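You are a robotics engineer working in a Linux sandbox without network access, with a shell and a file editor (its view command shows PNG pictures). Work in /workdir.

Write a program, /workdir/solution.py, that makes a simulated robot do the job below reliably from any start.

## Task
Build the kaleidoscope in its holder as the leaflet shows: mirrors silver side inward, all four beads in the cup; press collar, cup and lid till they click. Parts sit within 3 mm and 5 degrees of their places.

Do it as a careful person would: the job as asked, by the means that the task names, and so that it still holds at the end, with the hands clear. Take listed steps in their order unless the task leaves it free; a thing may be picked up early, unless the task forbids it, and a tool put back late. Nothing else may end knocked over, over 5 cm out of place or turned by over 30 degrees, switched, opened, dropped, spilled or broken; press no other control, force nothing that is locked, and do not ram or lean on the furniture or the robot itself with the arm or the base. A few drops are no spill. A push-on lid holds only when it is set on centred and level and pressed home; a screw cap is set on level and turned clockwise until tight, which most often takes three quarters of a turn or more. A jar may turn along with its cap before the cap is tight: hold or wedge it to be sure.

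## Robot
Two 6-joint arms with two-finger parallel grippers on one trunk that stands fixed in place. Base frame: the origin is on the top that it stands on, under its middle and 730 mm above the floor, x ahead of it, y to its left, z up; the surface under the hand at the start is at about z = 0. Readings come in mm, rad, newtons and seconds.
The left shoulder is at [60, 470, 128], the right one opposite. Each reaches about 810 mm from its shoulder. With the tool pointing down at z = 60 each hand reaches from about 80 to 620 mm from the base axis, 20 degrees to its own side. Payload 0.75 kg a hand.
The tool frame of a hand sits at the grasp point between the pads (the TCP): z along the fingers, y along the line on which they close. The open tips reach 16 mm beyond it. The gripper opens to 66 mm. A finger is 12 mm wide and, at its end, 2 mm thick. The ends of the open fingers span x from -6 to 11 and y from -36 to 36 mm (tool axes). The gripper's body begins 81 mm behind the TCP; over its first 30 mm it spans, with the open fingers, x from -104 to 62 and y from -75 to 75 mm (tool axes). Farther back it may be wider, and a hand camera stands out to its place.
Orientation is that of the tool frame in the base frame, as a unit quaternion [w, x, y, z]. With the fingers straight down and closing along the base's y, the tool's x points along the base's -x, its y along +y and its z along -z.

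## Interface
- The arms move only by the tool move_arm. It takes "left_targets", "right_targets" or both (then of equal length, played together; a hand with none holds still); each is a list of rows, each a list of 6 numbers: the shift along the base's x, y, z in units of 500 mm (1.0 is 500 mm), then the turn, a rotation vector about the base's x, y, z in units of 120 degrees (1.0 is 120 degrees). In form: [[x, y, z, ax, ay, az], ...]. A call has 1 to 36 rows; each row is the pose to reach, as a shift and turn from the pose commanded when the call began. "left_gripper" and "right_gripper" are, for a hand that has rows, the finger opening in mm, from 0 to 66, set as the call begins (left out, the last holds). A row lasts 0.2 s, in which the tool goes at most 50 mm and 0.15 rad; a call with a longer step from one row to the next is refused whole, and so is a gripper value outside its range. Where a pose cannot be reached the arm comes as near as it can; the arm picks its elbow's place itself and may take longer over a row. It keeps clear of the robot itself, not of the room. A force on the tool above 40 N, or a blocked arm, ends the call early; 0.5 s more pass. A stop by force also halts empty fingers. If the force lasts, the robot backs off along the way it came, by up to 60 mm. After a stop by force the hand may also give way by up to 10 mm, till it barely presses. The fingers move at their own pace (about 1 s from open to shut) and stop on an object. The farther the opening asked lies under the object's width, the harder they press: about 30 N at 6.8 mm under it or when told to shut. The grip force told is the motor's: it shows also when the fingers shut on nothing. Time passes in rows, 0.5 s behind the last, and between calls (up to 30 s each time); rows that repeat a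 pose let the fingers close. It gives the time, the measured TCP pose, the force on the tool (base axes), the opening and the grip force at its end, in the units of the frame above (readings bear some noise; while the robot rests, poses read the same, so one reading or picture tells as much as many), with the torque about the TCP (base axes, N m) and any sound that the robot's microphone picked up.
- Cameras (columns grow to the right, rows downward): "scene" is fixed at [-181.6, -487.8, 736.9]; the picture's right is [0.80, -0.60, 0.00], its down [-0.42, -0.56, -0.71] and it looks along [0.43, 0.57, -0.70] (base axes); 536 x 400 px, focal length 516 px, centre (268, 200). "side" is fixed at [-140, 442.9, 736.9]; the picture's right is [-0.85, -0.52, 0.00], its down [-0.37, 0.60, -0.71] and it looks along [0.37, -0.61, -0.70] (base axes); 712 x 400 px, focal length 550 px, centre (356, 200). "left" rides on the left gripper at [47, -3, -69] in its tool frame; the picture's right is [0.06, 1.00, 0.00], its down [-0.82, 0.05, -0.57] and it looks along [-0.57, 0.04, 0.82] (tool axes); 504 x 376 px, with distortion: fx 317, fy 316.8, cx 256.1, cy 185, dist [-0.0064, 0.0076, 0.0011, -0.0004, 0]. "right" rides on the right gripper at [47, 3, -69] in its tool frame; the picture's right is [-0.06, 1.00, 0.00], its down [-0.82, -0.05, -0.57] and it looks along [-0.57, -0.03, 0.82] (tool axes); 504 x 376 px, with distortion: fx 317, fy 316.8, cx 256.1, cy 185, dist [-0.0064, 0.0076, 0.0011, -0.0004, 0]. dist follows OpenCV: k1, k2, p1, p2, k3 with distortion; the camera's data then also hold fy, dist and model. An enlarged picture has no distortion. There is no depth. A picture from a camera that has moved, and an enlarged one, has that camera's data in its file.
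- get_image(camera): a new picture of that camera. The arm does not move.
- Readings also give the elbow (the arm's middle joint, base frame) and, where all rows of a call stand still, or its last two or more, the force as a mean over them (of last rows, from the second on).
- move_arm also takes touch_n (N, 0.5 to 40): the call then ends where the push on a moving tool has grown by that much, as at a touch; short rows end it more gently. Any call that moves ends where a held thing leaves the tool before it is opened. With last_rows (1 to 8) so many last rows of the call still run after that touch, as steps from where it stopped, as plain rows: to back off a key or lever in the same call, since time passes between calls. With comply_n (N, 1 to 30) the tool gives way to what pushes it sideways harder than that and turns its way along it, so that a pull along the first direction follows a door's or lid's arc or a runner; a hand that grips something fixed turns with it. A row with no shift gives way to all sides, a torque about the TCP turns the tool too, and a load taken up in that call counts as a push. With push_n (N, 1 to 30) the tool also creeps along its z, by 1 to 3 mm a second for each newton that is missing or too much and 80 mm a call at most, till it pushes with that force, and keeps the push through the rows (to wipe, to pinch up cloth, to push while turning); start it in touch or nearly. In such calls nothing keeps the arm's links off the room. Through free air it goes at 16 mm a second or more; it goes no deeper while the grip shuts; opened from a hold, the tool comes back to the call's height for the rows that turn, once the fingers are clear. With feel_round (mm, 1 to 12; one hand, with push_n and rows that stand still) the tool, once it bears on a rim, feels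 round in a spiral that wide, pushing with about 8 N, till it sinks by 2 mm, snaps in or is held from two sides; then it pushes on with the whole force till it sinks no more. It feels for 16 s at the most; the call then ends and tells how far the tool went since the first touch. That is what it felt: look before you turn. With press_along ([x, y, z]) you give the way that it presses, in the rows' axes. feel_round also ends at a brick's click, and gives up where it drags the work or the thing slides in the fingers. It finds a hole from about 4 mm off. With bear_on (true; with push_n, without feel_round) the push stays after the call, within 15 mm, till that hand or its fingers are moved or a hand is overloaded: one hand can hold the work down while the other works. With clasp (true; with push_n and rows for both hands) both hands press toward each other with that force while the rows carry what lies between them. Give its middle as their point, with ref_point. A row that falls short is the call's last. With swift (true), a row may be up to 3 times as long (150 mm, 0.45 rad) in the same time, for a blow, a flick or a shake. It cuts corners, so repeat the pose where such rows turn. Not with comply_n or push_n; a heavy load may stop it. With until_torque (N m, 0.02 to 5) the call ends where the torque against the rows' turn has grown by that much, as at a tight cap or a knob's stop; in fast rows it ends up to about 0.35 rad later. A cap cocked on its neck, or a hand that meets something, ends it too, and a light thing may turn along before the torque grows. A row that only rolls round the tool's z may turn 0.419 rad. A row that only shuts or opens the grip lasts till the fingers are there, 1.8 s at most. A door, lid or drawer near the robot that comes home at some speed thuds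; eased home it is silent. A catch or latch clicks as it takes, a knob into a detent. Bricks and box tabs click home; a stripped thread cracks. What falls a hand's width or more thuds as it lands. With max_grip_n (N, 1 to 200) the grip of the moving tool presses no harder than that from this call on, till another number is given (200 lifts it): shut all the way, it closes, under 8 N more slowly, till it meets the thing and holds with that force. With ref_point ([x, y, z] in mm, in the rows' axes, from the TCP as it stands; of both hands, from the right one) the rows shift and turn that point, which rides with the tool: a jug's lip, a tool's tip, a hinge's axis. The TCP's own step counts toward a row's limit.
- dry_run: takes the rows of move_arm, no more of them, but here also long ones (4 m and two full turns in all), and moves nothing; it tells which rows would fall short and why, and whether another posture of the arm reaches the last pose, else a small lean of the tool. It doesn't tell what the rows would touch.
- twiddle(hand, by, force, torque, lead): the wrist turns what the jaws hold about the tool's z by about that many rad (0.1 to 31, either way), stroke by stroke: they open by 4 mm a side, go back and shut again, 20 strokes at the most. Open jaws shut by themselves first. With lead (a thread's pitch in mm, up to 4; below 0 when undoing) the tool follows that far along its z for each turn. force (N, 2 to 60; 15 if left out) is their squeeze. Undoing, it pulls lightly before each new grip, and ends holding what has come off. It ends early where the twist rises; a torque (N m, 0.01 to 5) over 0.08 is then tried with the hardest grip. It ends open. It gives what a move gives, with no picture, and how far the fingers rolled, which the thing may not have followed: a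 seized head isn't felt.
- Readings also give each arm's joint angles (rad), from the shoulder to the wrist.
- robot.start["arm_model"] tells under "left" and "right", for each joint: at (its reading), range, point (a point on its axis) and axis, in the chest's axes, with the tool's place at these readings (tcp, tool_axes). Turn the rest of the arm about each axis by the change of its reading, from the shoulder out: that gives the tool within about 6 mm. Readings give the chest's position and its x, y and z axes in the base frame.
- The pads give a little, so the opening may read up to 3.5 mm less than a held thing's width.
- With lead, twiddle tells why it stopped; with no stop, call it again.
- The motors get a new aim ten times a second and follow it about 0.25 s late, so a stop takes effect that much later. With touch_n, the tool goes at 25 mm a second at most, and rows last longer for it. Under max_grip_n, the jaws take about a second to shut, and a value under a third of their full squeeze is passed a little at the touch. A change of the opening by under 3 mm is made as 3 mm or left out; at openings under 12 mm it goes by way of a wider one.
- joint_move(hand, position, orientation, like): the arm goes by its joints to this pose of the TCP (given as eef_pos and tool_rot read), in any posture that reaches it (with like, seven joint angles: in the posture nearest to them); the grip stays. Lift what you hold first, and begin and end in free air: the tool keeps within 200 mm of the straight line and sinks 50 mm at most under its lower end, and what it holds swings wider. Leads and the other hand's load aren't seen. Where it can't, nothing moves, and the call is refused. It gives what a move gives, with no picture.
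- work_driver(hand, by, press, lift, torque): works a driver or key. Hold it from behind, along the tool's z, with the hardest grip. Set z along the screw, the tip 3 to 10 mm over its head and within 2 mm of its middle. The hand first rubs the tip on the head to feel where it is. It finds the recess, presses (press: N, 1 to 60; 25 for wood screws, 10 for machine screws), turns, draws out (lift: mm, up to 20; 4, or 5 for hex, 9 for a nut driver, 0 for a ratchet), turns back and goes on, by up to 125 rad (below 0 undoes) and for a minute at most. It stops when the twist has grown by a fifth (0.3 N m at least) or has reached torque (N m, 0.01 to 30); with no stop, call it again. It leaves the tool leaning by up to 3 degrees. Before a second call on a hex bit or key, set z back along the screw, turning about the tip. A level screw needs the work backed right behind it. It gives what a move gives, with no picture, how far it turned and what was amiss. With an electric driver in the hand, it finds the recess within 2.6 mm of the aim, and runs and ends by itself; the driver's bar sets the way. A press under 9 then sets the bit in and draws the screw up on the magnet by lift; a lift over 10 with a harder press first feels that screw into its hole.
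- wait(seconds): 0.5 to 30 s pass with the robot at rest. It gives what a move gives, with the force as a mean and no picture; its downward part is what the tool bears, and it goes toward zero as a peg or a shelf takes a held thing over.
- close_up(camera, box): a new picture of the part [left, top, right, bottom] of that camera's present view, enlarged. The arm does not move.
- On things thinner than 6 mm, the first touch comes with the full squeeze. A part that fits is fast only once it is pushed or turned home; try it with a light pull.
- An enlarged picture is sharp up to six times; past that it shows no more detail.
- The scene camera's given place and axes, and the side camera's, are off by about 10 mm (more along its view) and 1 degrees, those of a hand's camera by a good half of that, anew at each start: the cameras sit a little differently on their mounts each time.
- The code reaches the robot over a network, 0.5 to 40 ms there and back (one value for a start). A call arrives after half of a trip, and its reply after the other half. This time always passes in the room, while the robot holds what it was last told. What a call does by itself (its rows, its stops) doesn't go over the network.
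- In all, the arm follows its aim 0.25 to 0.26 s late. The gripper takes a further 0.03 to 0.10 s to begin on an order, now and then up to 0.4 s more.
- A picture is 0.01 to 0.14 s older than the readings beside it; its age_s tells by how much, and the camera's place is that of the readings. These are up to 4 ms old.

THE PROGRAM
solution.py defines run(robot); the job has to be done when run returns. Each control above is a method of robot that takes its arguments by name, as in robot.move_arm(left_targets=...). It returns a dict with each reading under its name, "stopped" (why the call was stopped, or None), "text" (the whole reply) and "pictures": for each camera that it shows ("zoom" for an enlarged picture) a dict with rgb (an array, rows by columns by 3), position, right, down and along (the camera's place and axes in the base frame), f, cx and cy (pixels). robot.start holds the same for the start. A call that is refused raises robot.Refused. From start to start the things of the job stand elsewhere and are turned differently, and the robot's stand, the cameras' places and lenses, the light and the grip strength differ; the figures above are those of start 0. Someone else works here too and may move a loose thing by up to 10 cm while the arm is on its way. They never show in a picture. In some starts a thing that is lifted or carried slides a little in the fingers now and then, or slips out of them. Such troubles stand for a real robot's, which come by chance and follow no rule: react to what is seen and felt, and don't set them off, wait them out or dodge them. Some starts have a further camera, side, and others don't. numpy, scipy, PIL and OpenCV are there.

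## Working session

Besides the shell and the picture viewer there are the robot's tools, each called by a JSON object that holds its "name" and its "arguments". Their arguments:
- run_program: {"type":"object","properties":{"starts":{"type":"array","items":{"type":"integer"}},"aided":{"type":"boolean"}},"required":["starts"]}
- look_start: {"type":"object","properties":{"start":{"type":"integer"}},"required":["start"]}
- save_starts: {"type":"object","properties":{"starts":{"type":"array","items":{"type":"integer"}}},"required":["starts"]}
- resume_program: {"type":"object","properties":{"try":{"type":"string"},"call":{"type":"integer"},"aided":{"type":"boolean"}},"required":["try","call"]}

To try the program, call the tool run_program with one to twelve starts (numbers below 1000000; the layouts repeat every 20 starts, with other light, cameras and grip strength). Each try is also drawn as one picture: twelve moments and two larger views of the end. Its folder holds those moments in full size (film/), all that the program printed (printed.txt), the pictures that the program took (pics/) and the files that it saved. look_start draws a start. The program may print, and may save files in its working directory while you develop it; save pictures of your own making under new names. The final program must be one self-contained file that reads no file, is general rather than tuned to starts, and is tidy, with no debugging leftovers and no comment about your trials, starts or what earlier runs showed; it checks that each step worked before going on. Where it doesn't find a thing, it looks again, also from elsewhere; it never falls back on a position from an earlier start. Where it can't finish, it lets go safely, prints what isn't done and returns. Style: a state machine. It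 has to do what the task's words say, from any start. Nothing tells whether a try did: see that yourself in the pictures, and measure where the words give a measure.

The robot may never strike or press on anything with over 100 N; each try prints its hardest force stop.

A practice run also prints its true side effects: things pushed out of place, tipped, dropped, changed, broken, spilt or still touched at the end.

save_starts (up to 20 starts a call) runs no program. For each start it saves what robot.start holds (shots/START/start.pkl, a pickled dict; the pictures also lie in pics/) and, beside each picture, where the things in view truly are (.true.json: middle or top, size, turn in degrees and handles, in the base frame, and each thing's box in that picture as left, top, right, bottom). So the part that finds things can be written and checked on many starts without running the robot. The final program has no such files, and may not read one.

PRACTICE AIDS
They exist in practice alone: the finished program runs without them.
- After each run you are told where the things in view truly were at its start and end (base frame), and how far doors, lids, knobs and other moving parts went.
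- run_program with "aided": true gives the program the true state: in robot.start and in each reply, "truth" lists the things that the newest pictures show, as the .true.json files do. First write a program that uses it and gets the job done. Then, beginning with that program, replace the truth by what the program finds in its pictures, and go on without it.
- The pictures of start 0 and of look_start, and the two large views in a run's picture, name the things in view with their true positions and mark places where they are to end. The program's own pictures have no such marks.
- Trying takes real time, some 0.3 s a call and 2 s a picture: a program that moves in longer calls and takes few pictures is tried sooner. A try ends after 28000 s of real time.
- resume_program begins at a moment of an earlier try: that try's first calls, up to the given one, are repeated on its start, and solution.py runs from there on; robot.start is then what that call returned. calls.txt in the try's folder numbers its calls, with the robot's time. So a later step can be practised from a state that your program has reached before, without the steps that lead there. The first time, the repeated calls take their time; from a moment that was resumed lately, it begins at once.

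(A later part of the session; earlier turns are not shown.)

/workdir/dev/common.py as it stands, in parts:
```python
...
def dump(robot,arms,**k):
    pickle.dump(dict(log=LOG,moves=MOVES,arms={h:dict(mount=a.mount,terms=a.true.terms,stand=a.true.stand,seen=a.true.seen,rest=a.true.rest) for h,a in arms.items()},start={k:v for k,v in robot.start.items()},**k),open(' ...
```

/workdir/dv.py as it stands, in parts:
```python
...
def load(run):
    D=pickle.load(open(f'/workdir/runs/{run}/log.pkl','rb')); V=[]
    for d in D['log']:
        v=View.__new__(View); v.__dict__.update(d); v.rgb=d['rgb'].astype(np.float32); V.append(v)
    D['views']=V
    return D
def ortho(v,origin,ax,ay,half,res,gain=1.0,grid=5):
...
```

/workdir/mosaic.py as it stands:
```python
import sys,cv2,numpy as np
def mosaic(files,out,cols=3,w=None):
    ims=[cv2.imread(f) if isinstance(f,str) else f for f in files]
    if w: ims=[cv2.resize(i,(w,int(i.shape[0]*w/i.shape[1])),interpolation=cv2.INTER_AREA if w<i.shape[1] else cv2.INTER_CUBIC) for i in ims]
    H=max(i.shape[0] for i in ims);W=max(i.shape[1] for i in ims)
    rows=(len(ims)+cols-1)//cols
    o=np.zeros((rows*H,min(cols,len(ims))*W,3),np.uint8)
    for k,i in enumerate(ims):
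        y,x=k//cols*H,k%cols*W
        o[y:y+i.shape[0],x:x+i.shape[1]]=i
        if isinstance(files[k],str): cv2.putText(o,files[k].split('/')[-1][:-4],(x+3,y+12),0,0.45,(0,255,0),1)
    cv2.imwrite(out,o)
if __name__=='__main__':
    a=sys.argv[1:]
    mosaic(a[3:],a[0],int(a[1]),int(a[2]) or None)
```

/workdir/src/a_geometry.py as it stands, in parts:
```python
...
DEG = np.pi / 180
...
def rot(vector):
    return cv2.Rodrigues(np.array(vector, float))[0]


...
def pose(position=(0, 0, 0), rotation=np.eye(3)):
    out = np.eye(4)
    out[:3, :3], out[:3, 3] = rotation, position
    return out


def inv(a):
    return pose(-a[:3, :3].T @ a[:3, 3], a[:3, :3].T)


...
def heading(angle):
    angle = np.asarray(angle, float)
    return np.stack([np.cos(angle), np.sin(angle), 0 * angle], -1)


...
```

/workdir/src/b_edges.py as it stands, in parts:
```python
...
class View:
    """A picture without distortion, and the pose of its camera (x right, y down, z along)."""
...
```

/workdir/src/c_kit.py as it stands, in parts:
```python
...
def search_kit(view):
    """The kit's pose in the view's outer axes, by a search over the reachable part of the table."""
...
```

{"name": "run_program", "arguments": {"starts": [225,219,224,226,227,230,234,235,239,229], "aided": true}}

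```text
start 225: the program ran to its end; ended at 596 s after 460 calls; force stops 0; side effects: none; picture: runs/024_start225/film.png
truly, at the start (base frame, mm): mirror strip middle [213.0, 235.0, 63.0], turned -90.0 degrees; mirror strip middle [213.0, 175.0, 63.0], turned -90.0 degrees; mirror strip middle [213.0, 115.0, 63.0], turned -90.0 degrees; faceted bead middle [138.0, 123.0, 20.0], turned -123.0 degrees; faceted bead middle [78.0, -135.0, 20.0], turned -176.0 degrees; faceted bead middle [202.0, -90.0, 20.0], turned 67.0 degrees; faceted bead middle [151.0, -138.0, 20.0], turned -55.0 degrees; tube collar middle [157.0, 284.0, 26.0], turned -147.0 degrees; bead cup middle [272.0, 5.0, 24.0], turned 70.0 degrees; frosted lid middle [242.0, -148.0, 18.0], turned 75.0 degrees; kaleidoscope leaflet middle [454.0, 52.0, 133.0], turned -98.0 degrees; kaleidoscope tube middle [183.0, 40.0, 58.0], turned -90.0 degrees; kit board middle [163.0, 40.0, 19.0], turned -90.0 degrees; teal painting smock middle [399.0, -317.0, 24.0], its own corners (two of the hem, then the upper outer ends) [[412.0, -221.0, 5.0], [487.0, -403.0, 3.0], [424.0, -360.0, 8.0], [344.0, -323.0, 3.0]], the middle of its top edge [465.0, -293.0, 1.0], 20% lying open; yellow painted t-shirt middle [396.0, 409.0, 32.0], its own corners (two of the hem, then the upper outer ends) [[317.0, 405.0, 1.0], [389.0, 413.0, 1.0], [445.0, 311.0, 1.0], [341.0, 486.0, 1.0]], the middle of its top edge [480.0, 387.0, 5.0], 20% lying open
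truly, at the end (base frame, mm): mirror strip middle [177.0, 31.0, 67.0], turned 148.0 degrees; mirror strip middle [178.0, 51.0, 67.0], turned 28.0 degrees; mirror strip middle [195.0, 40.0, 67.0], turned -92.0 degrees; faceted bead middle [176.0, 30.0, 132.0], turned 98.0 degrees; faceted bead middle [175.0, 45.0, 132.0], turned -98.0 degrees; faceted bead middle [191.0, 53.0, 132.0], turned -114.0 degrees; faceted bead middle [190.0, 37.0, 132.0], turned -2.0 degrees; tube collar middle [183.0, 41.0, 112.0], turned -176.0 degrees; bead cup middle [183.0, 41.0, 135.0], turned 96.0 degrees; frosted lid middle [183.0, 41.0, 147.0], turned 151.0 degrees; yellow painted t-shirt middle [396.0, 409.0, 32.0], its own corners (two of the hem, then the upper outer ends) [[317.0, 405.0, 1.0], [389.0, 413.0, 1.0], [445.0, 311.0, 1.0], [341.0, 486.0, 1.0]], the middle of its top edge [480.0, 387.0, 5.0], 20% lying open; teal painting smock middle [399.0, -317.0, 24.0], its own corners (two of the hem, then the upper outer ends) [[412.0, -221.0, 5.0], [487.0, -403.0, 3.0], [424.0, -360.0, 8.0], [344.0, -323.0, 3.0]], the middle of its top edge [465.0, -293.0, 1.0], 20% lying open; kaleidoscope tube middle [183.0, 41.0, 58.0], turned -92.0 degrees; kaleidoscope leaflet middle [454.0, 52.0, 133.0], turned -98.0 degrees; kit board middle [163.0, 40.0, 19.0], turned -90.0 degrees
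The kaleidoscope is built.
built 10 1111211111 794s dry dry dry dry dry dry dry dry dry

start 219: the program ran to its end; ended at 790 s after 484 calls; force stops 0; side effects: none; picture: runs/024_start219/film.png
truly, at the start (base frame, mm): mirror strip middle [213.0, 235.0, 63.0], turned -90.0 degrees; mirror strip middle [213.0, 175.0, 63.0], turned -90.0 degrees; mirror strip middle [213.0, 115.0, 63.0], turned -90.0 degrees; faceted bead middle [53.0, 130.0, 8.0], turned 131.0 degrees; faceted bead middle [79.0, -78.0, 20.0], turned -175.0 degrees; faceted bead middle [166.0, 118.0, 20.0], turned -79.0 degrees; faceted bead middle [251.0, 51.0, 20.0], turned -149.0 degrees; tube collar middle [117.0, 236.0, 30.0], turned -149.0 degrees; bead cup middle [273.0, 115.0, 24.0], turned -165.0 degrees; frosted lid middle [232.0, -184.0, 18.0], turned -98.0 degrees; kaleidoscope tube middle [183.0, 40.0, 58.0], turned -90.0 degrees; yellow painted t-shirt middle [396.0, 409.0, 32.0], its own corners (two of the hem, then the upper outer ends) [[317.0, 405.0, 1.0], [389.0, 413.0, 1.0], [445.0, 311.0, 1.0], [341.0, 486.0, 1.0]], the middle of its top edge [480.0, 387.0, 5.0], 20% lying open; kaleidoscope leaflet middle [478.0, 40.0, 133.0], turned -91.0 degrees; kit board middle [163.0, 40.0, 19.0], turned -90.0 degrees; teal painting smock middle [399.0, -317.0, 24.0], its own corners (two of the hem, then the upper outer ends) [[412.0, -221.0, 5.0], [487.0, -403.0, 3.0], [423.0, -360.0, 8.0], [344.0, -323.0, 3.0]], the middle of its top edge [465.0, -293.0, 1.0], 20% lying open
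truly, at the end (base frame, mm): mirror strip middle [178.0, 30.0, 67.0], turned 150.0 degrees; mirror strip middle [177.0, 49.0, 67.0], turned 29.0 degrees; mirror strip middle [195.0, 39.0, 67.0], turned -91.0 degrees; faceted bead middle [53.0, 130.0, 8.0], turned 131.0 degrees; faceted bead middle [79.0, -78.0, 20.0], turned -176.0 degrees; faceted bead middle [166.0, 118.0, 20.0], turned -79.0 degrees; faceted bead middle [251.0, 51.0, 20.0], turned -150.0 degrees; tube collar middle [183.0, 40.0, 112.0], turned 14.0 degrees; bead cup middle [347.0, 165.0, 15.0], turned -163.0 degrees; frosted lid middle [232.0, -184.0, 18.0], turned -98.0 degrees; yellow painted t-shirt middle [396.0, 409.0, 32.0], its own corners (two of the hem, then the upper outer ends) [[317.0, 405.0, 1.0], [389.0, 413.0, 1.0], [445.0, 311.0, 1.0], [341.0, 486.0, 1.0]], the middle of its top edge [480.0, 387.0, 5.0], 20% lying open; teal painting smock middle [399.0, -317.0, 24.0], its own corners (two of the hem, then the upper outer ends) [[412.0, -221.0, 5.0], [487.0, -403.0, 3.0], [423.0, -360.0, 8.0], [344.0, -323.0, 3.0]], the middle of its top edge [465.0, -293.0, 1.0], 20% lying open; kaleidoscope tube middle [183.0, 40.0, 58.0], turned -91.0 degrees; kaleidoscope leaflet middle [478.0, 40.0, 133.0], turned -91.0 degrees; kit board middle [163.0, 40.0, 19.0], turned -90.0 degrees
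Giving up: the cup could not be built in
Not done: cup, red bead, green bead, orange bead, purple bead, lid
built 4 11111300000 993s dry dry dry dry dry dry dry dry dry dry look_around:cup look_around:cup look_around:cup look_around:cup look_around:cup look_around:cup look_around:cup look_around:cup look_around:cup look_around:cup

start 224: the program ran to its end; ended at 584 s after 435 calls; force stops 0; side effects: none; picture: runs/024_start224/film.png
truly, at the start (base frame, mm): mirror strip middle [213.0, 235.0, 63.0], turned -90.0 degrees; mirror strip middle [213.0, 175.0, 63.0], turned -90.0 degrees; mirror strip middle [213.0, 115.0, 63.0], turned -90.0 degrees; faceted bead middle [86.0, 2.0, 20.0], turned -92.0 degrees; faceted bead middle [168.0, 238.0, 20.0], turned 79.0 degrees; faceted bead middle [195.0, -74.0, 20.0], turned -153.0 degrees; faceted bead middle [205.0, -112.0, 20.0], turned 163.0 degrees; tube collar middle [280.0, 216.0, 26.0], turned -83.0 degrees; bead cup middle [53.0, 183.0, 24.0], turned 110.0 degrees; frosted lid middle [198.0, -172.0, 18.0], turned 27.0 degrees; yellow painted t-shirt middle [396.0, 409.0, 32.0], its own corners (two of the hem, then the upper outer ends) [[317.0, 405.0, 1.0], [389.0, 413.0, 1.0], [445.0, 311.0, 1.0], [341.0, 486.0, 1.0]], the middle of its top edge [480.0, 387.0, 5.0], 20% lying open; teal painting smock middle [399.0, -317.0, 24.0], its own corners (two of the hem, then the upper outer ends) [[412.0, -221.0, 5.0], [487.0, -403.0, 3.0], [423.0, -360.0, 8.0], [344.0, -323.0, 3.0]], the middle of its top edge [465.0, -293.0, 1.0], 20% lying open; kaleidoscope leaflet middle [459.0, 24.0, 133.0], turned -95.0 degrees; kaleidoscope tube middle [183.0, 40.0, 58.0], turned -90.0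 degrees; kit board middle [163.0, 40.0, 19.0], turned -90.0 degrees
truly, at the end (base frame, mm): mirror strip middle [178.0, 30.0, 67.0], turned 152.0 degrees; mirror strip middle [178.0, 50.0, 67.0], turned 32.0 degrees; mirror strip middle [195.0, 41.0, 67.0], turned -88.0 degrees; faceted bead middle [194.0, 35.0, 132.0], turned -140.0 degrees; faceted bead middle [178.0, 31.0, 132.0], turned -10.0 degrees; faceted bead middle [171.0, 47.0, 132.0], turned -12.0 degrees; faceted bead middle [191.0, 52.0, 132.0], turned -14.0 degrees; tube collar middle [183.0, 40.0, 112.0], turned 29.0 degrees; bead cup middle [183.0, 40.0, 135.0], turned -92.0 degrees; frosted lid middle [183.0, 40.0, 147.0], turned 102.0 degrees; yellow painted t-shirt middle [396.0, 409.0, 32.0], its own corners (two of the hem, then the upper outer ends) [[317.0, 405.0, 1.0], [389.0, 413.0, 1.0], [445.0, 311.0, 1.0], [341.0, 486.0, 1.0]], the middle of its top edge [480.0, 387.0, 5.0], 20% lying open; teal painting smock middle [399.0, -317.0, 24.0], its own corners (two of the hem, then the upper outer ends) [[412.0, -221.0, 5.0], [487.0, -403.0, 3.0], [423.0, -360.0, 8.0], [344.0, -323.0, 3.0]], the middle of its top edge [465.0, -293.0, 1.0], 20% lying open; kaleidoscope tube middle [183.0, 40.0, 58.0], turned -88.0 degrees; kit board middle [163.0, 40.0, 19.0], turned -90.0 degrees; kaleidoscope leaflet middle [459.0, 24.0, 133.0], turned -95.0 degrees
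The kaleidoscope is built.
built 10 1111311111 780s dry dry dry dry dry

start 226: the program ran to its end; ended at 630 s after 492 calls; force stops 0; side effects: none; picture: runs/024_start226/film.png
truly, at the start (base frame, mm): mirror strip middle [213.0, 235.0, 63.0], turned -90.0 degrees; mirror strip middle [213.0, 175.0, 63.0], turned -90.0 degrees; mirror strip middle [213.0, 115.0, 63.0], turned -90.0 degrees; faceted bead middle [150.0, 90.0, 20.0], turned -168.0 degrees; faceted bead middle [76.0, -181.0, 20.0], turned 13.0 degrees; faceted bead middle [64.0, 140.0, 20.0], turned 77.0 degrees; faceted bead middle [182.0, -67.0, 20.0], turned 5.0 degrees; tube collar middle [114.0, 200.0, 30.0], turned 10.0 degrees; bead cup middle [275.0, 91.0, 23.0], turned -145.0 degrees; frosted lid middle [208.0, -143.0, 18.0], turned 90.0 degrees; kaleidoscope tube middle [183.0, 40.0, 58.0], turned -90.0 degrees; kaleidoscope leaflet middle [498.0, 34.0, 133.0], turned -91.0 degrees; kit board middle [163.0, 40.0, 19.0], turned -90.0 degrees; yellow painted t-shirt middle [396.0, 409.0, 32.0], its own corners (two of the hem, then the upper outer ends) [[317.0, 405.0, 1.0], [389.0, 413.0, 1.0], [445.0, 311.0, 1.0], [341.0, 486.0, 1.0]], the middle of its top edge [480.0, 387.0, 5.0], 20% lying open; teal painting smock middle [399.0, -317.0, 24.0], its own corners (two of the hem, then the upper outer ends) [[412.0, -221.0, 5.0], [487.0, -403.0, 3.0], [424.0, -360.0, 8.0], [344.0, -323.0, 3.0]], the middle of its top edge [465.0, -293.0, 1.0], 20% lying open
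truly, at the end (base frame, mm): mirror strip middle [178.0, 30.0, 67.0], turned 150.0 degrees; mirror strip middle [178.0, 51.0, 67.0], turned 30.0 degrees; mirror strip middle [195.0, 40.0, 67.0], turned -90.0 degrees; faceted bead middle [192.0, 38.0, 132.0], turned -177.0 degrees; faceted bead middle [179.0, 31.0, 132.0], turned 100.0 degrees; faceted bead middle [183.0, 55.0, 132.0], turned -26.0 degrees; faceted bead middle [170.0, 45.0, 132.0], turned 149.0 degrees; tube collar middle [183.0, 40.0, 112.0], turned 176.0 degrees; bead cup middle [183.0, 40.0, 135.0], turned -27.0 degrees; frosted lid middle [183.0, 40.0, 147.0], turned 165.0 degrees; yellow painted t-shirt middle [396.0, 409.0, 32.0], its own corners (two of the hem, then the upper outer ends) [[317.0, 405.0, 1.0], [389.0, 413.0, 1.0], [445.0, 311.0, 1.0], [341.0, 486.0, 1.0]], the middle of its top edge [480.0, 387.0, 5.0], 20% lying open; teal painting smock middle [399.0, -317.0, 24.0], its own corners (two of the hem, then the upper outer ends) [[412.0, -221.0, 5.0], [487.0, -403.0, 3.0], [424.0, -360.0, 8.0], [344.0, -323.0, 3.0]], the middle of its top edge [465.0, -293.0, 1.0], 20% lying open; kaleidoscope tube middle [183.0, 40.0, 58.0], turned -90.0 degrees; kit board middle [163.0, 40.0, 19.0], turned -90.0 degrees
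The kaleidoscope is built.
built 10 2111111111 820s dry dry dry dry dry dry dry dry dry dry

start 227: the program ran to its end; ended at 640 s after 507 calls; force stops 0; side effects: none; picture: runs/024_start227/film.png
truly, at the start (base frame, mm): mirror strip middle [213.0, 235.0, 63.0], turned -90.0 degrees; mirror strip middle [213.0, 175.0, 63.0], turned -90.0 degrees; mirror strip middle [213.0, 115.0, 63.0], turned -90.0 degrees; faceted bead middle [158.0, -46.0, 20.0], turned 168.0 degrees; faceted bead middle [214.0, -110.0, 20.0], turned 62.0 degrees; faceted bead middle [243.0, 11.0, 20.0], turned -5.0 degrees; faceted bead middle [250.0, -118.0, 20.0], turned 149.0 degrees; tube collar middle [151.0, 139.0, 30.0], turned -103.0 degrees; bead cup middle [228.0, -55.0, 27.0], turned 110.0 degrees; frosted lid middle [242.0, -189.0, 15.0], turned -142.0 degrees; kaleidoscope leaflet middle [465.0, 23.0, 133.0], turned -84.0 degrees; kaleidoscope tube middle [183.0, 40.0, 58.0], turned -90.0 degrees; teal painting smock middle [399.0, -317.0, 24.0], its own corners (two of the hem, then the upper outer ends) [[412.0, -221.0, 5.0], [487.0, -403.0, 3.0], [424.0, -360.0, 8.0], [344.0, -323.0, 3.0]], the middle of its top edge [465.0, -293.0, 1.0], 20% lying open; kit board middle [163.0, 40.0, 19.0], turned -90.0 degrees; yellow painted t-shirt middle [396.0, 409.0, 32.0], its own corners (two of the hem, then the upper outer ends) [[317.0, 405.0, 1.0], [389.0, 413.0, 1.0], [445.0, 311.0, 1.0], [341.0, 486.0, 1.0]], the middle of its top edge [480.0, 387.0, 5.0], 20% lying open
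truly, at the end (base frame, mm): mirror strip middle [177.0, 31.0, 67.0], turned 148.0 degrees; mirror strip middle [177.0, 51.0, 67.0], turned 28.0 degrees; mirror strip middle [195.0, 40.0, 67.0], turned -92.0 degrees; faceted bead middle [193.0, 46.0, 132.0], turned 109.0 degrees; faceted bead middle [185.0, 26.0, 132.0], turned 28.0 degrees; faceted bead middle [176.0, 52.0, 132.0], turned -25.0 degrees; faceted bead middle [173.0, 36.0, 132.0], turned -121.0 degrees; tube collar middle [183.0, 40.0, 112.0], turned 45.0 degrees; bead cup middle [183.0, 40.0, 135.0], turned -100.0 degrees; frosted lid middle [183.0, 40.0, 147.0], turned -81.0 degrees; yellow painted t-shirt middle [396.0, 409.0, 32.0], its own corners (two of the hem, then the upper outer ends) [[317.0, 405.0, 1.0], [389.0, 413.0, 1.0], [445.0, 311.0, 1.0], [341.0, 486.0, 1.0]], the middle of its top edge [480.0, 387.0, 5.0], 20% lying open; teal painting smock middle [399.0, -317.0, 24.0], its own corners (two of the hem, then the upper outer ends) [[412.0, -221.0, 5.0], [487.0, -403.0, 3.0], [424.0, -360.0, 8.0], [344.0, -323.0, 3.0]], the middle of its top edge [465.0, -293.0, 1.0], 20% lying open; kaleidoscope tube middle [183.0, 40.0, 58.0], turned -92.0 degrees; kit board middle [163.0, 40.0, 19.0], turned -90.0 degrees; kaleidoscope leaflet middle [465.0, 23.0, 133.0], turned -84.0 degrees
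The kaleidoscope is built.
built 10 1111111111 856s dry dry

start 230: the program ran to its end; ended at 677 s after 475 calls; force stops 0; side effects: none; picture: runs/024_start230/film.png
truly, at the start (base frame, mm): mirror strip middle [213.0, 235.0, 63.0], turned -90.0 degrees; mirror strip middle [213.0, 175.0, 63.0], turned -90.0 degrees; mirror strip middle [213.0, 115.0, 63.0], turned -90.0 degrees; faceted bead middle [83.0, 29.0, 20.0], turned -16.0 degrees; faceted bead middle [254.0, 10.0, 20.0], turned 78.0 degrees; faceted bead middle [124.0, -184.0, 20.0], turned -94.0 degrees; faceted bead middle [273.0, -84.0, 8.0], turned -180.0 degrees; tube collar middle [164.0, 130.0, 30.0], turned 167.0 degrees; bead cup middle [185.0, -55.0, 27.0], turned 57.0 degrees; frosted lid middle [208.0, -188.0, 18.0], turned -41.0 degrees; kaleidoscope tube middle [183.0, 40.0, 58.0], turned -90.0 degrees; kaleidoscope leaflet middle [491.0, 26.0, 133.0], turned -91.0 degrees; kit board middle [163.0, 40.0, 19.0], turned -90.0 degrees; yellow painted t-shirt middle [396.0, 409.0, 32.0], its own corners (two of the hem, then the upper outer ends) [[317.0, 405.0, 1.0], [389.0, 413.0, 1.0], [445.0, 311.0, 1.0], [341.0, 486.0, 1.0]], the middle of its top edge [480.0, 387.0, 5.0], 20% lying open; teal painting smock middle [399.0, -317.0, 24.0], its own corners (two of the hem, then the upper outer ends) [[412.0, -221.0, 5.0], [487.0, -403.0, 3.0], [424.0, -360.0, 8.0], [344.0, -323.0, 3.0]], the middle of its top edge [465.0, -293.0, 1.0], 20% lying open
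truly, at the end (base frame, mm): mirror strip middle [178.0, 30.0, 67.0], turned 149.0 degrees; mirror strip middle [178.0, 50.0, 67.0], turned 29.0 degrees; mirror strip middle [195.0, 40.0, 67.0], turned -91.0 degrees; faceted bead middle [194.0, 40.0, 132.0], turned -145.0 degrees; faceted bead middle [172.0, 37.0, 132.0], turned 172.0 degrees; faceted bead middle [180.0, 52.0, 132.0], turned 106.0 degrees; faceted bead middle [187.0, 26.0, 132.0], turned -96.0 degrees; tube collar middle [183.0, 40.0, 112.0], turned -59.0 degrees; bead cup middle [183.0, 40.0, 135.0], turned 10.0 degrees; frosted lid middle [183.0, 40.0, 147.0], turned -146.0 degrees; yellow painted t-shirt middle [396.0, 409.0, 32.0], its own corners (two of the hem, then the upper outer ends) [[317.0, 405.0, 1.0], [389.0, 413.0, 1.0], [445.0, 311.0, 1.0], [341.0, 486.0, 1.0]], the middle of its top edge [480.0, 387.0, 5.0], 20% lying open; teal painting smock middle [399.0, -317.0, 24.0], its own corners (two of the hem, then the upper outer ends) [[412.0, -221.0, 5.0], [487.0, -403.0, 3.0], [424.0, -360.0, 8.0], [344.0, -323.0, 3.0]], the middle of its top edge [465.0, -293.0, 1.0], 20% lying open; kaleidoscope tube middle [183.0, 40.0, 58.0], turned -91.0 degrees; kit board middle [163.0, 40.0, 19.0], turned -90.0 degrees
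The kaleidoscope is built.
built 10 2111113111 902s slid:cup[-1. -0.  5.] look_around:green bead dry dry dry dry

start 234: the program ran to its end; ended at 676 s after 512 calls; force stops 0; side effects: none; picture: runs/024_start234/film.png
truly, at the start (base frame, mm): mirror strip middle [213.0, 235.0, 63.0], turned -90.0 degrees; mirror strip middle [213.0, 175.0, 63.0], turned -90.0 degrees; mirror strip middle [213.0, 115.0, 63.0], turned -90.0 degrees; faceted bead middle [97.0, 110.0, 20.0], turned -102.0 degrees; faceted bead middle [81.0, -82.0, 20.0], turned 113.0 degrees; faceted bead middle [103.0, -159.0, 20.0], turned -163.0 degrees; faceted bead middle [281.0, -41.0, 7.0], turned 142.0 degrees; tube collar middle [273.0, 251.0, 26.0], turned -18.0 degrees; bead cup middle [208.0, -55.0, 27.0], turned 90.0 degrees; frosted lid middle [219.0, -132.0, 18.0], turned -103.0 degrees; kaleidoscope leaflet middle [452.0, 64.0, 133.0], turned -98.0 degrees; yellow painted t-shirt middle [396.0, 409.0, 32.0], its own corners (two of the hem, then the upper outer ends) [[317.0, 405.0, 1.0], [389.0, 413.0, 1.0], [445.0, 311.0, 1.0], [341.0, 486.0, 1.0]], the middle of its top edge [480.0, 387.0, 5.0], 20% lying open; kaleidoscope tube middle [183.0, 40.0, 58.0], turned -90.0 degrees; kit board middle [163.0, 40.0, 19.0], turned -90.0 degrees; teal painting smock middle [399.0, -317.0, 24.0], its own corners (two of the hem, then the upper outer ends) [[412.0, -221.0, 5.0], [487.0, -403.0, 3.0], [424.0, -360.0, 8.0], [344.0, -323.0, 3.0]], the middle of its top edge [465.0, -293.0, 1.0], 20% lying open
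truly, at the end (base frame, mm): mirror strip middle [177.0, 31.0, 67.0], turned 148.0 degrees; mirror strip middle [178.0, 51.0, 67.0], turned 28.0 degrees; mirror strip middle [195.0, 40.0, 67.0], turned -92.0 degrees; faceted bead middle [171.0, 35.0, 132.0], turned 93.0 degrees; faceted bead middle [180.0, 52.0, 132.0], turned 13.0 degrees; faceted bead middle [197.0, 45.0, 132.0], turned -51.0 degrees; faceted bead middle [191.0, 29.0, 132.0], turned 32.0 degrees; tube collar middle [183.0, 40.0, 112.0], turned 69.0 degrees; bead cup middle [183.0, 40.0, 135.0], turned -118.0 degrees; frosted lid middle [183.0, 40.0, 147.0], turned -28.0 degrees; yellow painted t-shirt middle [396.0, 409.0, 32.0], its own corners (two of the hem, then the upper outer ends) [[317.0, 405.0, 1.0], [389.0, 413.0, 1.0], [445.0, 311.0, 1.0], [341.0, 486.0, 1.0]], the middle of its top edge [480.0, 387.0, 5.0], 20% lying open; teal painting smock middle [399.0, -317.0, 24.0], its own corners (two of the hem, then the upper outer ends) [[412.0, -221.0, 5.0], [487.0, -403.0, 3.0], [424.0, -360.0, 8.0], [344.0, -323.0, 3.0]], the middle of its top edge [465.0, -293.0, 1.0], 20% lying open; kaleidoscope leaflet middle [452.0, 64.0, 133.0], turned -98.0 degrees; kaleidoscope tube middle [183.0, 40.0, 58.0], turned -92.0 degrees; kit board middle [163.0, 40.0, 19.0], turned -90.0 degrees
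The kaleidoscope is built.
built 10 1211411111 894s dry dry dry dry dry dry dry dry dry dry dry dry dry dry dry dry dry look_around:cup dry dry dry dry dry dry dry

start 235: the program ran to its end; ended at 590 s after 446 calls; force stops 0; side effects: none; picture: runs/024_start235/film.png
truly, at the start (base frame, mm): mirror strip middle [213.0, 235.0, 63.0], turned -90.0 degrees; mirror strip middle [213.0, 175.0, 63.0], turned -90.0 degrees; mirror strip middle [213.0, 115.0, 63.0], turned -90.0 degrees; faceted bead middle [107.0, 25.0, 20.0], turned 15.0 degrees; faceted bead middle [102.0, 156.0, 20.0], turned -99.0 degrees; faceted bead middle [176.0, 176.0, 20.0], turned 8.0 degrees; faceted bead middle [98.0, -124.0, 20.0], turned -17.0 degrees; tube collar middle [87.0, 251.0, 30.0], turned 173.0 degrees; bead cup middle [181.0, -182.0, 27.0], turned -100.0 degrees; frosted lid middle [270.0, -154.0, 16.0], turned 52.0 degrees; kaleidoscope tube middle [183.0, 40.0, 58.0], turned -90.0 degrees; kaleidoscope leaflet middle [493.0, 40.0, 133.0], turned -91.0 degrees; yellow painted t-shirt middle [396.0, 409.0, 32.0], its own corners (two of the hem, then the upper outer ends) [[317.0, 405.0, 1.0], [389.0, 413.0, 1.0], [445.0, 311.0, 1.0], [341.0, 486.0, 1.0]], the middle of its top edge [480.0, 387.0, 5.0], 20% lying open; kit board middle [163.0, 40.0, 19.0], turned -90.0 degrees; teal painting smock middle [399.0, -317.0, 24.0], its own corners (two of the hem, then the upper outer ends) [[412.0, -221.0, 5.0], [487.0, -403.0, 3.0], [423.0, -360.0, 8.0], [344.0, -323.0, 3.0]], the middle of its top edge [465.0, -293.0, 1.0], 20% lying open
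truly, at the end (base frame, mm): mirror strip middle [178.0, 30.0, 67.0], turned 148.0 degrees; mirror strip middle [177.0, 50.0, 67.0], turned 28.0 degrees; mirror strip middle [195.0, 39.0, 67.0], turned -92.0 degrees; faceted bead middle [190.0, 36.0, 132.0], turned 7.0 degrees; faceted bead middle [175.0, 33.0, 132.0], turned 177.0 degrees; faceted bead middle [174.0, 50.0, 132.0], turned -58.0 degrees; faceted bead middle [189.0, 52.0, 132.0], turned -173.0 degrees; tube collar middle [183.0, 40.0, 112.0], turned -25.0 degrees; bead cup middle [183.0, 40.0, 135.0], turned -26.0 degrees; frosted lid middle [183.0, 40.0, 147.0], turned 139.0 degrees; yellow painted t-shirt middle [396.0, 409.0, 32.0], its own corners (two of the hem, then the upper outer ends) [[317.0, 405.0, 1.0], [389.0, 413.0, 1.0], [445.0, 311.0, 1.0], [341.0, 486.0, 1.0]], the middle of its top edge [480.0, 387.0, 5.0], 20% lying open; teal painting smock middle [399.0, -317.0, 24.0], its own corners (two of the hem, then the upper outer ends) [[412.0, -221.0, 5.0], [487.0, -403.0, 3.0], [423.0, -360.0, 8.0], [344.0, -323.0, 3.0]], the middle of its top edge [465.0, -293.0, 1.0], 20% lying open; kaleidoscope tube middle [183.0, 40.0, 58.0], turned -92.0 degrees; kit board middle [163.0, 40.0, 19.0], turned -90.0 degrees; kaleidoscope leaflet middle [493.0, 40.0, 133.0], turned -91.0 degrees
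The kaleidoscope is built.
built 10 2111111211 832s dry dry dry dry dry dry dry dry dry dry

start 239: the program ran to its end; ended at 616 s after 461 calls; force stops 0; side effects: none; picture: runs/024_start239/film.png
truly, at the start (base frame, mm): mirror strip middle [213.0, 235.0, 63.0], turned -90.0 degrees; mirror strip middle [213.0, 175.0, 63.0], turned -90.0 degrees; mirror strip middle [213.0, 115.0, 63.0], turned -90.0 degrees; faceted bead middle [53.0, 130.0, 8.0], turned 131.0 degrees; faceted bead middle [79.0, -78.0, 20.0], turned -175.0 degrees; faceted bead middle [166.0, 118.0, 20.0], turned -79.0 degrees; faceted bead middle [251.0, 51.0, 20.0], turned -149.0 degrees; tube collar middle [117.0, 236.0, 30.0], turned -149.0 degrees; bead cup middle [273.0, 115.0, 24.0], turned -165.0 degrees; frosted lid middle [232.0, -184.0, 18.0], turned -98.0 degrees; kaleidoscope tube middle [183.0, 40.0, 58.0], turned -90.0 degrees; kaleidoscope leaflet middle [478.0, 40.0, 133.0], turned -91.0 degrees; yellow painted t-shirt middle [396.0, 409.0, 32.0], its own corners (two of the hem, then the upper outer ends) [[317.0, 405.0, 1.0], [389.0, 413.0, 1.0], [445.0, 311.0, 1.0], [341.0, 486.0, 1.0]], the middle of its top edge [480.0, 387.0, 5.0], 20% lying open; kit board middle [163.0, 40.0, 19.0], turned -90.0 degrees; teal painting smock middle [399.0, -317.0, 24.0], its own corners (two of the hem, then the upper outer ends) [[412.0, -221.0, 5.0], [487.0, -403.0, 3.0], [423.0, -360.0, 8.0], [344.0, -323.0, 3.0]], the middle of its top edge [465.0, -293.0, 1.0], 20% lying open
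truly, at the end (base frame, mm): mirror strip middle [178.0, 30.0, 67.0], turned 149.0 degrees; mirror strip middle [178.0, 51.0, 67.0], turned 29.0 degrees; mirror strip middle [195.0, 40.0, 67.0], turned -91.0 degrees; faceted bead middle [197.0, 38.0, 132.0], turned -138.0 degrees; faceted bead middle [180.0, 52.0, 132.0], turned 56.0 degrees; faceted bead middle [170.0, 36.0, 132.0], turned -13.0 degrees; faceted bead middle [185.0, 25.0, 132.0], turned -99.0 degrees; tube collar middle [183.0, 40.0, 112.0], turned 14.0 degrees; bead cup middle [183.0, 40.0, 135.0], turned -61.0 degrees; frosted lid middle [183.0, 40.0, 147.0], turned -23.0 degrees; yellow painted t-shirt middle [396.0, 409.0, 32.0], its own corners (two of the hem, then the upper outer ends) [[317.0, 405.0, 1.0], [389.0, 413.0, 1.0], [445.0, 311.0, 1.0], [341.0, 486.0, 1.0]], the middle of its top edge [480.0, 387.0, 5.0], 20% lying open; teal painting smock middle [399.0, -317.0, 24.0], its own corners (two of the hem, then the upper outer ends) [[412.0, -221.0, 5.0], [487.0, -403.0, 3.0], [423.0, -360.0, 8.0], [344.0, -323.0, 3.0]], the middle of its top edge [465.0, -293.0, 1.0], 20% lying open; kaleidoscope tube middle [183.0, 40.0, 58.0], turned -91.0 degrees; kit board middle [163.0, 40.0, 19.0], turned -90.0 degrees; kaleidoscope leaflet middle [478.0, 40.0, 133.0], turned -91.0 degrees
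The kaleidoscope is built.
built 10 1111111111 786s dry dry dry dry dry dry dry dry dry

start 229: the program ran to its end; ended at 629 s after 480 calls; force stops 0; side effects: none; picture: runs/024_start229/film.png
truly, at the start (base frame, mm): mirror strip middle [213.0, 185.0, 63.0], turned -90.0 degrees; mirror strip middle [213.0, 125.0, 63.0], turned -90.0 degrees; mirror strip middle [213.0, 65.0, 63.0], turned -90.0 degrees; faceted bead middle [147.0, -71.0, 20.0], turned 154.0 degrees; faceted bead middle [130.0, 192.0, 20.0], turned -43.0 degrees; faceted bead middle [237.0, -157.0, 20.0], turned -129.0 degrees; faceted bead middle [182.0, 85.0, 20.0], turned 63.0 degrees; tube collar middle [277.0, 98.0, 26.0], turned 140.0 degrees; bead cup middle [275.0, -48.0, 23.0], turned 113.0 degrees; frosted lid middle [250.0, -223.0, 17.0], turned -26.0 degrees; kaleidoscope tube middle [183.0, -10.0, 58.0], turned -90.0 degrees; kaleidoscope leaflet middle [496.0, -12.0, 133.0], turned -91.0 degrees; kit board middle [163.0, -10.0, 19.0], turned -90.0 degrees; yellow painted t-shirt middle [396.0, 359.0, 32.0], its own corners (two of the hem, then the upper outer ends) [[317.0, 355.0, 1.0], [389.0, 363.0, 1.0], [445.0, 261.0, 1.0], [341.0, 436.0, 1.0]], the middle of its top edge [480.0, 337.0, 5.0], 20% lying open; teal painting smock middle [399.0, -367.0, 24.0], its own corners (two of the hem, then the upper outer ends) [[412.0, -271.0, 5.0], [487.0, -453.0, 3.0], [423.0, -410.0, 8.0], [344.0, -373.0, 3.0]], the middle of its top edge [465.0, -343.0, 1.0], 20% lying open
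truly, at the end (base frame, mm): mirror strip middle [178.0, -19.0, 67.0], turned 149.0 degrees; mirror strip middle [178.0, 0.0, 67.0], turned 29.0 degrees; mirror strip middle [195.0, -10.0, 67.0], turned -91.0 degrees; faceted bead middle [193.0, -9.0, 132.0], turned -171.0 degrees; faceted bead middle [182.0, -23.0, 132.0], turned 60.0 degrees; faceted bead middle [183.0, 3.0, 132.0], turned -45.0 degrees; faceted bead middle [170.0, -11.0, 133.0], turned 50.0 degrees; tube collar middle [183.0, -10.0, 112.0], turned -114.0 degrees; bead cup middle [183.0, -10.0, 135.0], turned 2.0 degrees; frosted lid middle [183.0, -10.0, 147.0], turned 151.0 degrees; teal painting smock middle [399.0, -367.0, 24.0], its own corners (two of the hem, then the upper outer ends) [[412.0, -271.0, 5.0], [487.0, -453.0, 3.0], [423.0, -410.0, 8.0], [344.0, -373.0, 3.0]], the middle of its top edge [465.0, -343.0, 1.0], 20% lying open; yellow painted t-shirt middle [396.0, 359.0, 32.0], its own corners (two of the hem, then the upper outer ends) [[317.0, 355.0, 1.0], [389.0, 363.0, 1.0], [445.0, 261.0, 1.0], [341.0, 436.0, 1.0]], the middle of its top edge [480.0, 337.0, 5.0], 20% lying open; kaleidoscope tube middle [183.0, -10.0, 58.0], turned -91.0 degrees
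The kaleidoscope is built.
built 10 1111112111 841s dry dry
```

```bash
cd /workdir; grep -h "^\. dry " runs/024_*/log.txt | grep -v refused | sed 's/[0-9]\+/N/g' | cut -c1-230 | sort | uniq -c | sort -rn | head -8; ls shots | tr '\n' ' '; python3 - <<'E'
import json,glob
for f in sorted(glob.glob('/workdir/shots/*/pics/000_scene.true.json'))[:20]:
    T=json.load(open(f)); T=T.get('things',T) if isinstance(T,dict) else T
    for t in T:
        if 'leaflet' in t['name']: print(f.split('/')[3],{k:v for k,v in t.items() if k!='name'})
E
grep -E "find cup|again cup" runs/024_start219/log.txt | cut -c1-140 | head
```

```text
     12 . dry left hand would fall short: row N, N, N, N, N, N, N, N, N (row N: joint N at its end (N is at the shoulder); short by N.N mm and N.N rad; another posture of the arm reaches the last pose)
     12 . dry left hand would fall short: row N, N, N, N, N, N, N (row N: joint N at its end (N is at the shoulder); short by N.N mm and N.N rad; another posture of the arm reaches the last pose)
      8 . dry left hand would fall short: row N, N, N, N, N, N, N, N, N, N (row N: joint N at its end (N is at the shoulder); short by N.N mm and N.N rad; another posture of the arm reaches the last pose)
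      7 . dry left hand would fall short: row N, N, N, N, N, N, N, N (row N: joint N at its end (N is at the shoulder); short by N.N mm and N.N rad; another posture of the arm reaches the last pose)
      6 . dry right hand would fall short: row N, N, N, N, N, N, N, N, N (row N: joint N at its end (N is at the shoulder); short by N.N mm and N.N rad; another posture of the arm reaches the last pose)
      5 . dry right hand would fall short: row N, N, N, N, N, N, N, N (row N: joint N at its end (N is at the shoulder); short by N.N mm and N.N rad; another posture of the arm reaches the last pose)
      5 . dry right hand would fall short: row N, N, N, N, N, N (row N: joint N at its end (N is at the shoulder); short by N.N mm and N.N rad; another posture of the arm reaches the last pose)
      5 . dry left hand would fall short: row N, N, N, N, N, N, N, N, N, N, N (row N: joint N at its end (N is at the shoulder); short by N.N mm and N.N rad; another posture of the arm reaches the last pose)
0 1 10 11 12 13 14 15 16 17 18 19 2 3 4 5 6 7 8 9 0 {'centre': [475.0, -20.0, 133.0], 'size': [420.0, 193.0, 265.0], 'yaw': -94.0, 'tilt': 0, 'foot_top_z': [0.0, 265.0], 'box': [285, 26, 507, 283]}
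1 {'centre': [443.0, 43.0, 133.0], 'size': [420.0, 193.0, 265.0], 'yaw': -96.0, 'tilt': 0, 'foot_top_z': [0.0, 265.0], 'box': [17, 0, 233, 262]}
10 {'centre': [491.0, 26.0, 133.0], 'size': [420.0, 193.0, 265.0], 'yaw': -91.0, 'tilt': 0, 'foot_top_z': [0.0, 265.0], 'box': [257, 56, 505, 289]}
11 {'centre': [495.0, 41.0, 133.0], 'size': [420.0, 193.0, 265.0], 'yaw': -93.0, 'tilt': 0, 'foot_top_z': [0.0, 265.0], 'box': [303, 15, 536, 248]}
12 {'centre': [466.0, 48.0, 133.0], 'size': [420.0, 193.0, 265.0], 'yaw': -75.0, 'tilt': 0, 'foot_top_z': [0.0, 265.0], 'box': [0, 67, 201, 276]}
13 {'centre': [513.0, 37.0, 133.0], 'size': [420.0, 193.0, 265.0], 'yaw': -92.0, 'tilt': 0, 'foot_top_z': [0.0, 265.0], 'box': [305, 21, 531, 249]}
14 {'centre': [452.0, 64.0, 133.0], 'size': [420.0, 193.0, 265.0], 'yaw': -98.0, 'tilt': 0, 'foot_top_z': [0.0, 265.0], 'box': [285, 23, 531, 272]}
15 {'centre': [493.0, 40.0, 133.0], 'size': [420.0, 193.0, 265.0], 'yaw': -91.0, 'tilt': 0, 'foot_top_z': [0.0, 265.0], 'box': [24, 13, 255, 229]}
16 {'centre': [521.0, 24.0, 133.0], 'size': [420.0, 193.0, 265.0], 'yaw': -87.0, 'tilt': 0, 'foot_top_z': [0.0, 265.0], 'box': [304, 0, 536, 202]}
17 {'centre': [493.0, 27.0, 133.0], 'size': [420.0, 193.0, 265.0], 'yaw': -88.0, 'tilt': 0, 'foot_top_z': [0.0, 265.0], 'box': [0, 5, 184, 271]}
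18 {'centre': [439.0, 15.0, 133.0], 'size': [420.0, 193.0, 265.0], 'yaw': -92.0, 'tilt': 0, 'foot_top_z': [0.0, 265.0], 'box': [33, 72, 233, 288]}
19 {'centre': [478.0, 40.0, 133.0], 'size': [420.0, 193.0, 265.0], 'yaw': -91.0, 'tilt': 0, 'foot_top_z': [0.0, 265.0], 'box': [0, 0, 193, 291]}
2 {'centre': [434.0, 50.0, 133.0], 'size': [420.0, 193.0, 265.0], 'yaw': -101.0, 'tilt': 0, 'foot_top_z': [0.0, 265.0], 'box': [41, 0, 296, 261]}
3 {'centre': [490.0, 4.0, 133.0], 'size': [420.0, 193.0, 265.0], 'yaw': -89.0, 'tilt': 0, 'foot_top_z': [0.0, 265.0], 'box': [87, 67, 261, 254]}
5 {'centre': [454.0, 52.0, 133.0], 'size': [420.0, 193.0, 265.0], 'yaw': -98.0, 'tilt': 0, 'foot_top_z': [0.0, 265.0], 'box': [302, 17, 536, 282]}
6 {'centre': [498.0, 34.0, 133.0], 'size': [420.0, 193.0, 265.0], 'yaw': -91.0, 'tilt': 0, 'foot_top_z': [0.0, 265.0], 'box': [0, 29, 182, 291]}
7 {'centre': [466.0, 22.0, 133.0], 'size': [420.0, 193.0, 265.0], 'yaw': -84.0, 'tilt': 0, 'foot_top_z': [0.0, 265.0], 'box': [17, 0, 268, 261]}
8 {'centre': [441.0, 25.0, 133.0], 'size': [420.0, 193.0, 265.0], 'yaw': -88.0, 'tilt': 0, 'foot_top_z': [0.0, 265.0], 'box': [16, 15, 203, 271]}
9 {'centre': [496.0, -12.0, 133.0], 'size': [420.0, 193.0, 265.0], 'yaw': -91.0, 'tilt': 0, 'foot_top_z': [0.0, 265.0], 'box': [307, 91, 524, 297]}
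. find cup [85.02 75.27 10.5 ] z[23.44 0.14] yaw 0.0
. again cup [84.34 75.18 9.83] z[24.28 -0.19] yaw 0.0 | true [91. 75. 24.] yaw -165.0 tilt 25 est-true [-0.3 0.1 -0.6]
. again cup None | true [164. 125. 15.] tilt 0;
. find cup [-120.38 120.81 7.42] z[-20.15 0.87] yaw -0.0
. again cup None | true [164. 125. 15.] tilt 0;
. find cup None
. find cup [165. 125.78 -0.02] z[0.28 0.19] yaw -0.0
. find cup [164.75 125.96 -0.11] z[0.21 0.07] yaw -0.0
. find cup [165.19 125.66 -0.06] z[0.25 0.13] yaw -0.0
. find cup [165.16 125.88 -0.05] z[0.11 0.1 ] yaw -0.0
```

View /workdir/runs/024_start219/pics/006_scene.png

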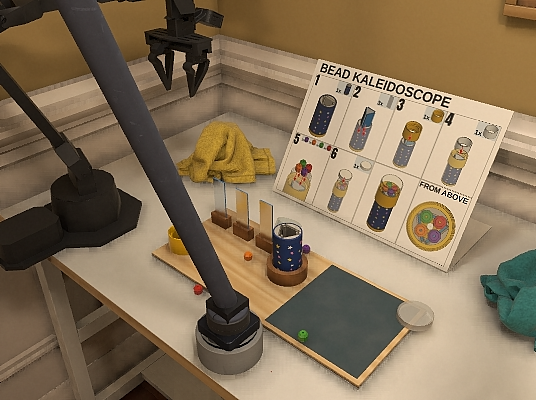

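```bash
cd /workdir; cat > /tmp/x.py <<'E'
from dv import *
import json
ims=[]; out={}
for s in range(20):
    st=pickle.load(open(f'shots/{s}/start.pkl','rb')); v=View(st['pictures']['scene'])
    T=[]
    for c in('scene','side','left','right'):
        f=f'shots/{s}/pics/000_{c}.true.json'
        if os.path.exists(f):
            t=json.load(open(f)); T+=t.get('things',t) if isinstance(t,dict) else t
    L=[t for t in T if 'leaflet' in t['name']]; O=np.array([183,-10 if s in(0,9) else 40,0.])
    if not L: continue
    kit=search_kit(v).pose; v.pose=inv(kit)@v.pose
    yaw=(L[0]['yaw']+90)*DEG; foot=(np.array(L[0]['centre'])-O)*(1,1,0)-96.5*heading(yaw)
    out[s]=(v.__dict__,pose(foot,rot(Z*yaw)))
    up=rot(Z*yaw)@np.array([np.sin(27*DEG),0,np.cos(27*DEG)])
    if s in(0,19,2,12): ims.append(ortho(v,foot+150*up,rot(Z*yaw)@-Y,up,(240,180),1.5,grid=50))
pickle.dump(out,open('/tmp/leaf.pkl','wb'))
mosaic(ims,'pics/m.png',2)
E
python3 - < /tmp/x.py
```

```text
(no output)
```

View /workdir/pics/m.png

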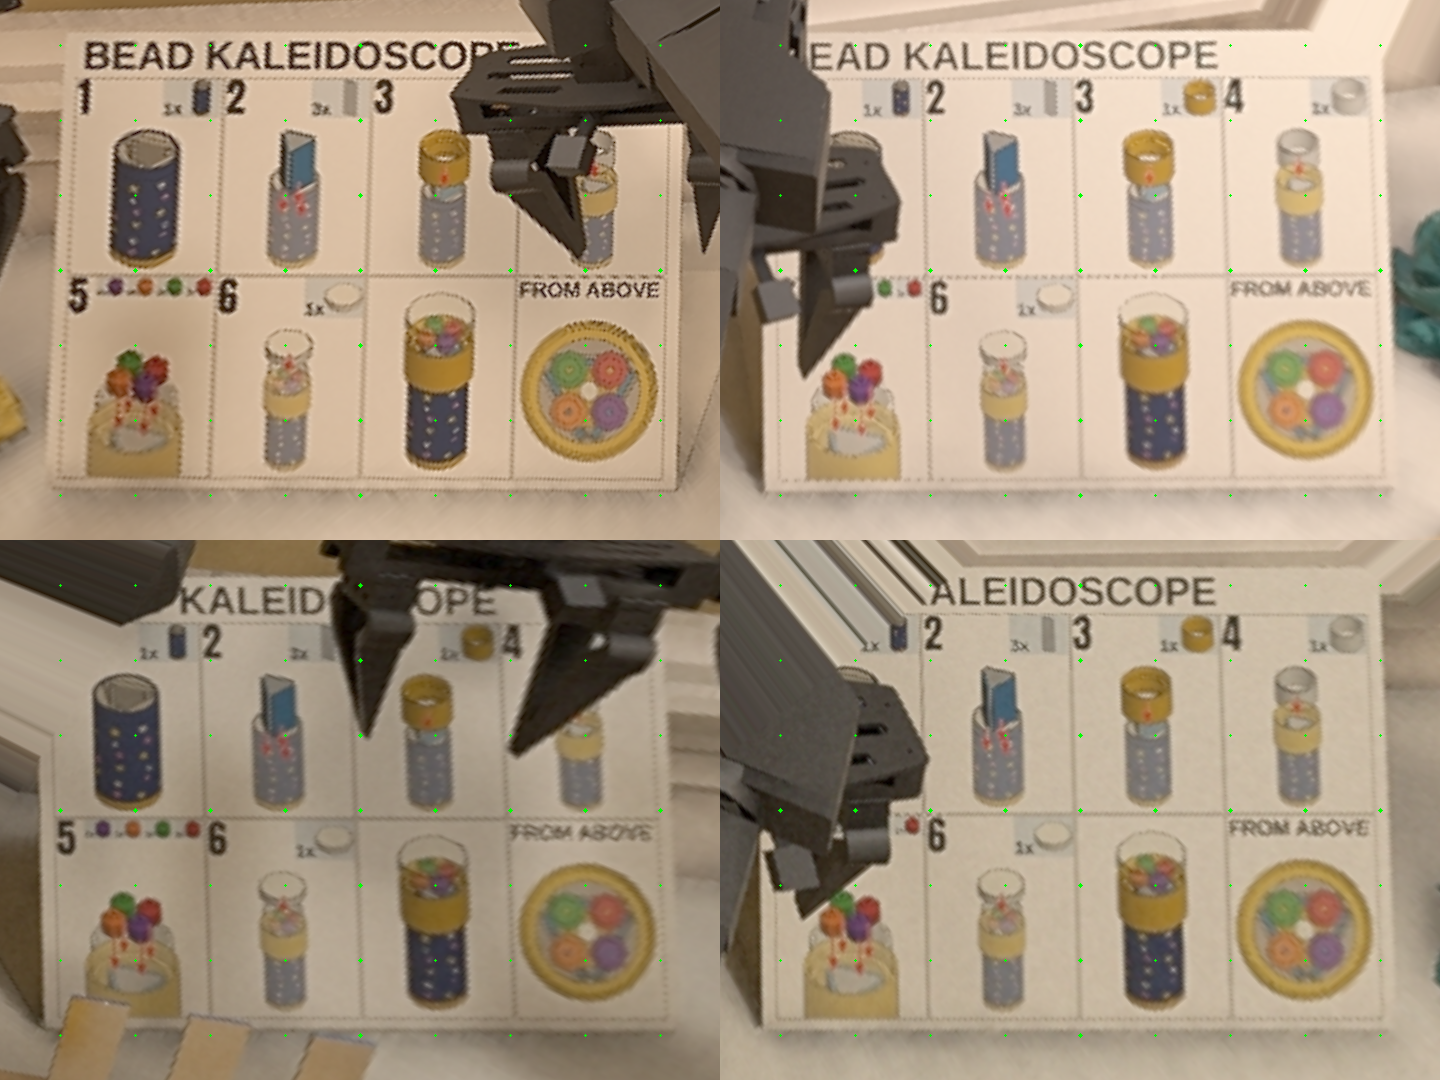

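```bash
cd /workdir; cat > /tmp/x.py <<'E'
from dv import *
out=pickle.load(open('/tmp/leaf.pkl','rb')); A=[]
for s,(d,P) in out.items():
    v=View.__new__(View); v.__dict__.update(d)
    up=P[:3,:3]@np.array([np.sin(25*DEG),0,np.cos(25*DEG)])
    A.append(ortho(v,P[:3,3]+150*up,P[:3,:3]@-Y,up,(240,180),2,grid=50))
cv2.imwrite('pics/m.png',np.median(A,0).astype(np.uint8))
E
python3 - < /tmp/x.py
```

```text
(no output)
```

View /workdir/pics/m.png

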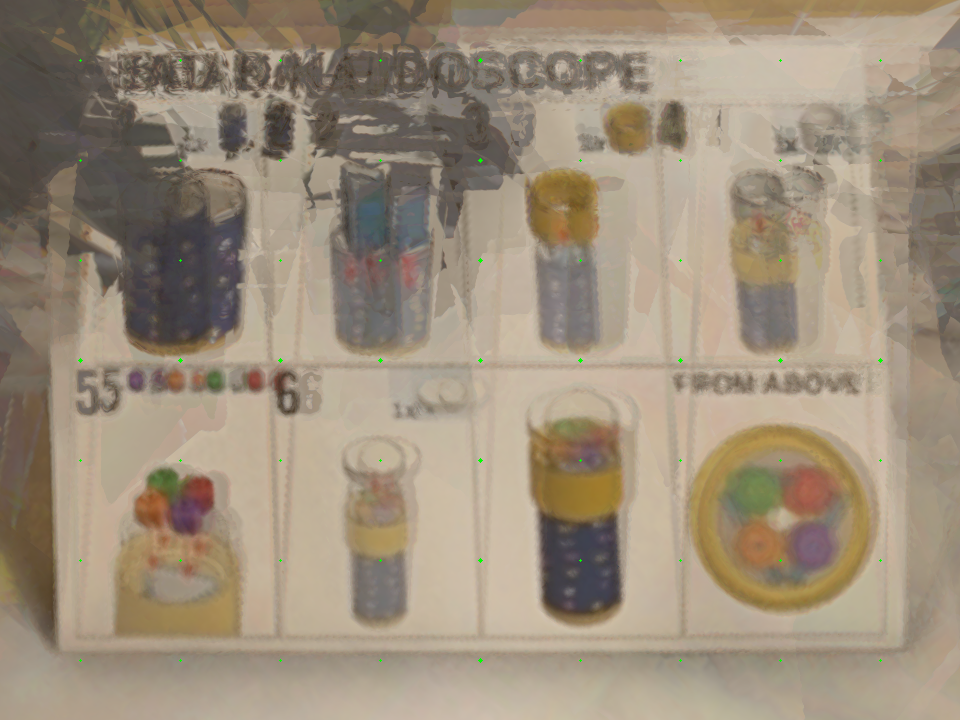

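```bash
cd /workdir; sed -i 's/25\*DEG/30*DEG/g' /tmp/x.py; python3 - < /tmp/x.py
```

```text
(no output)
```

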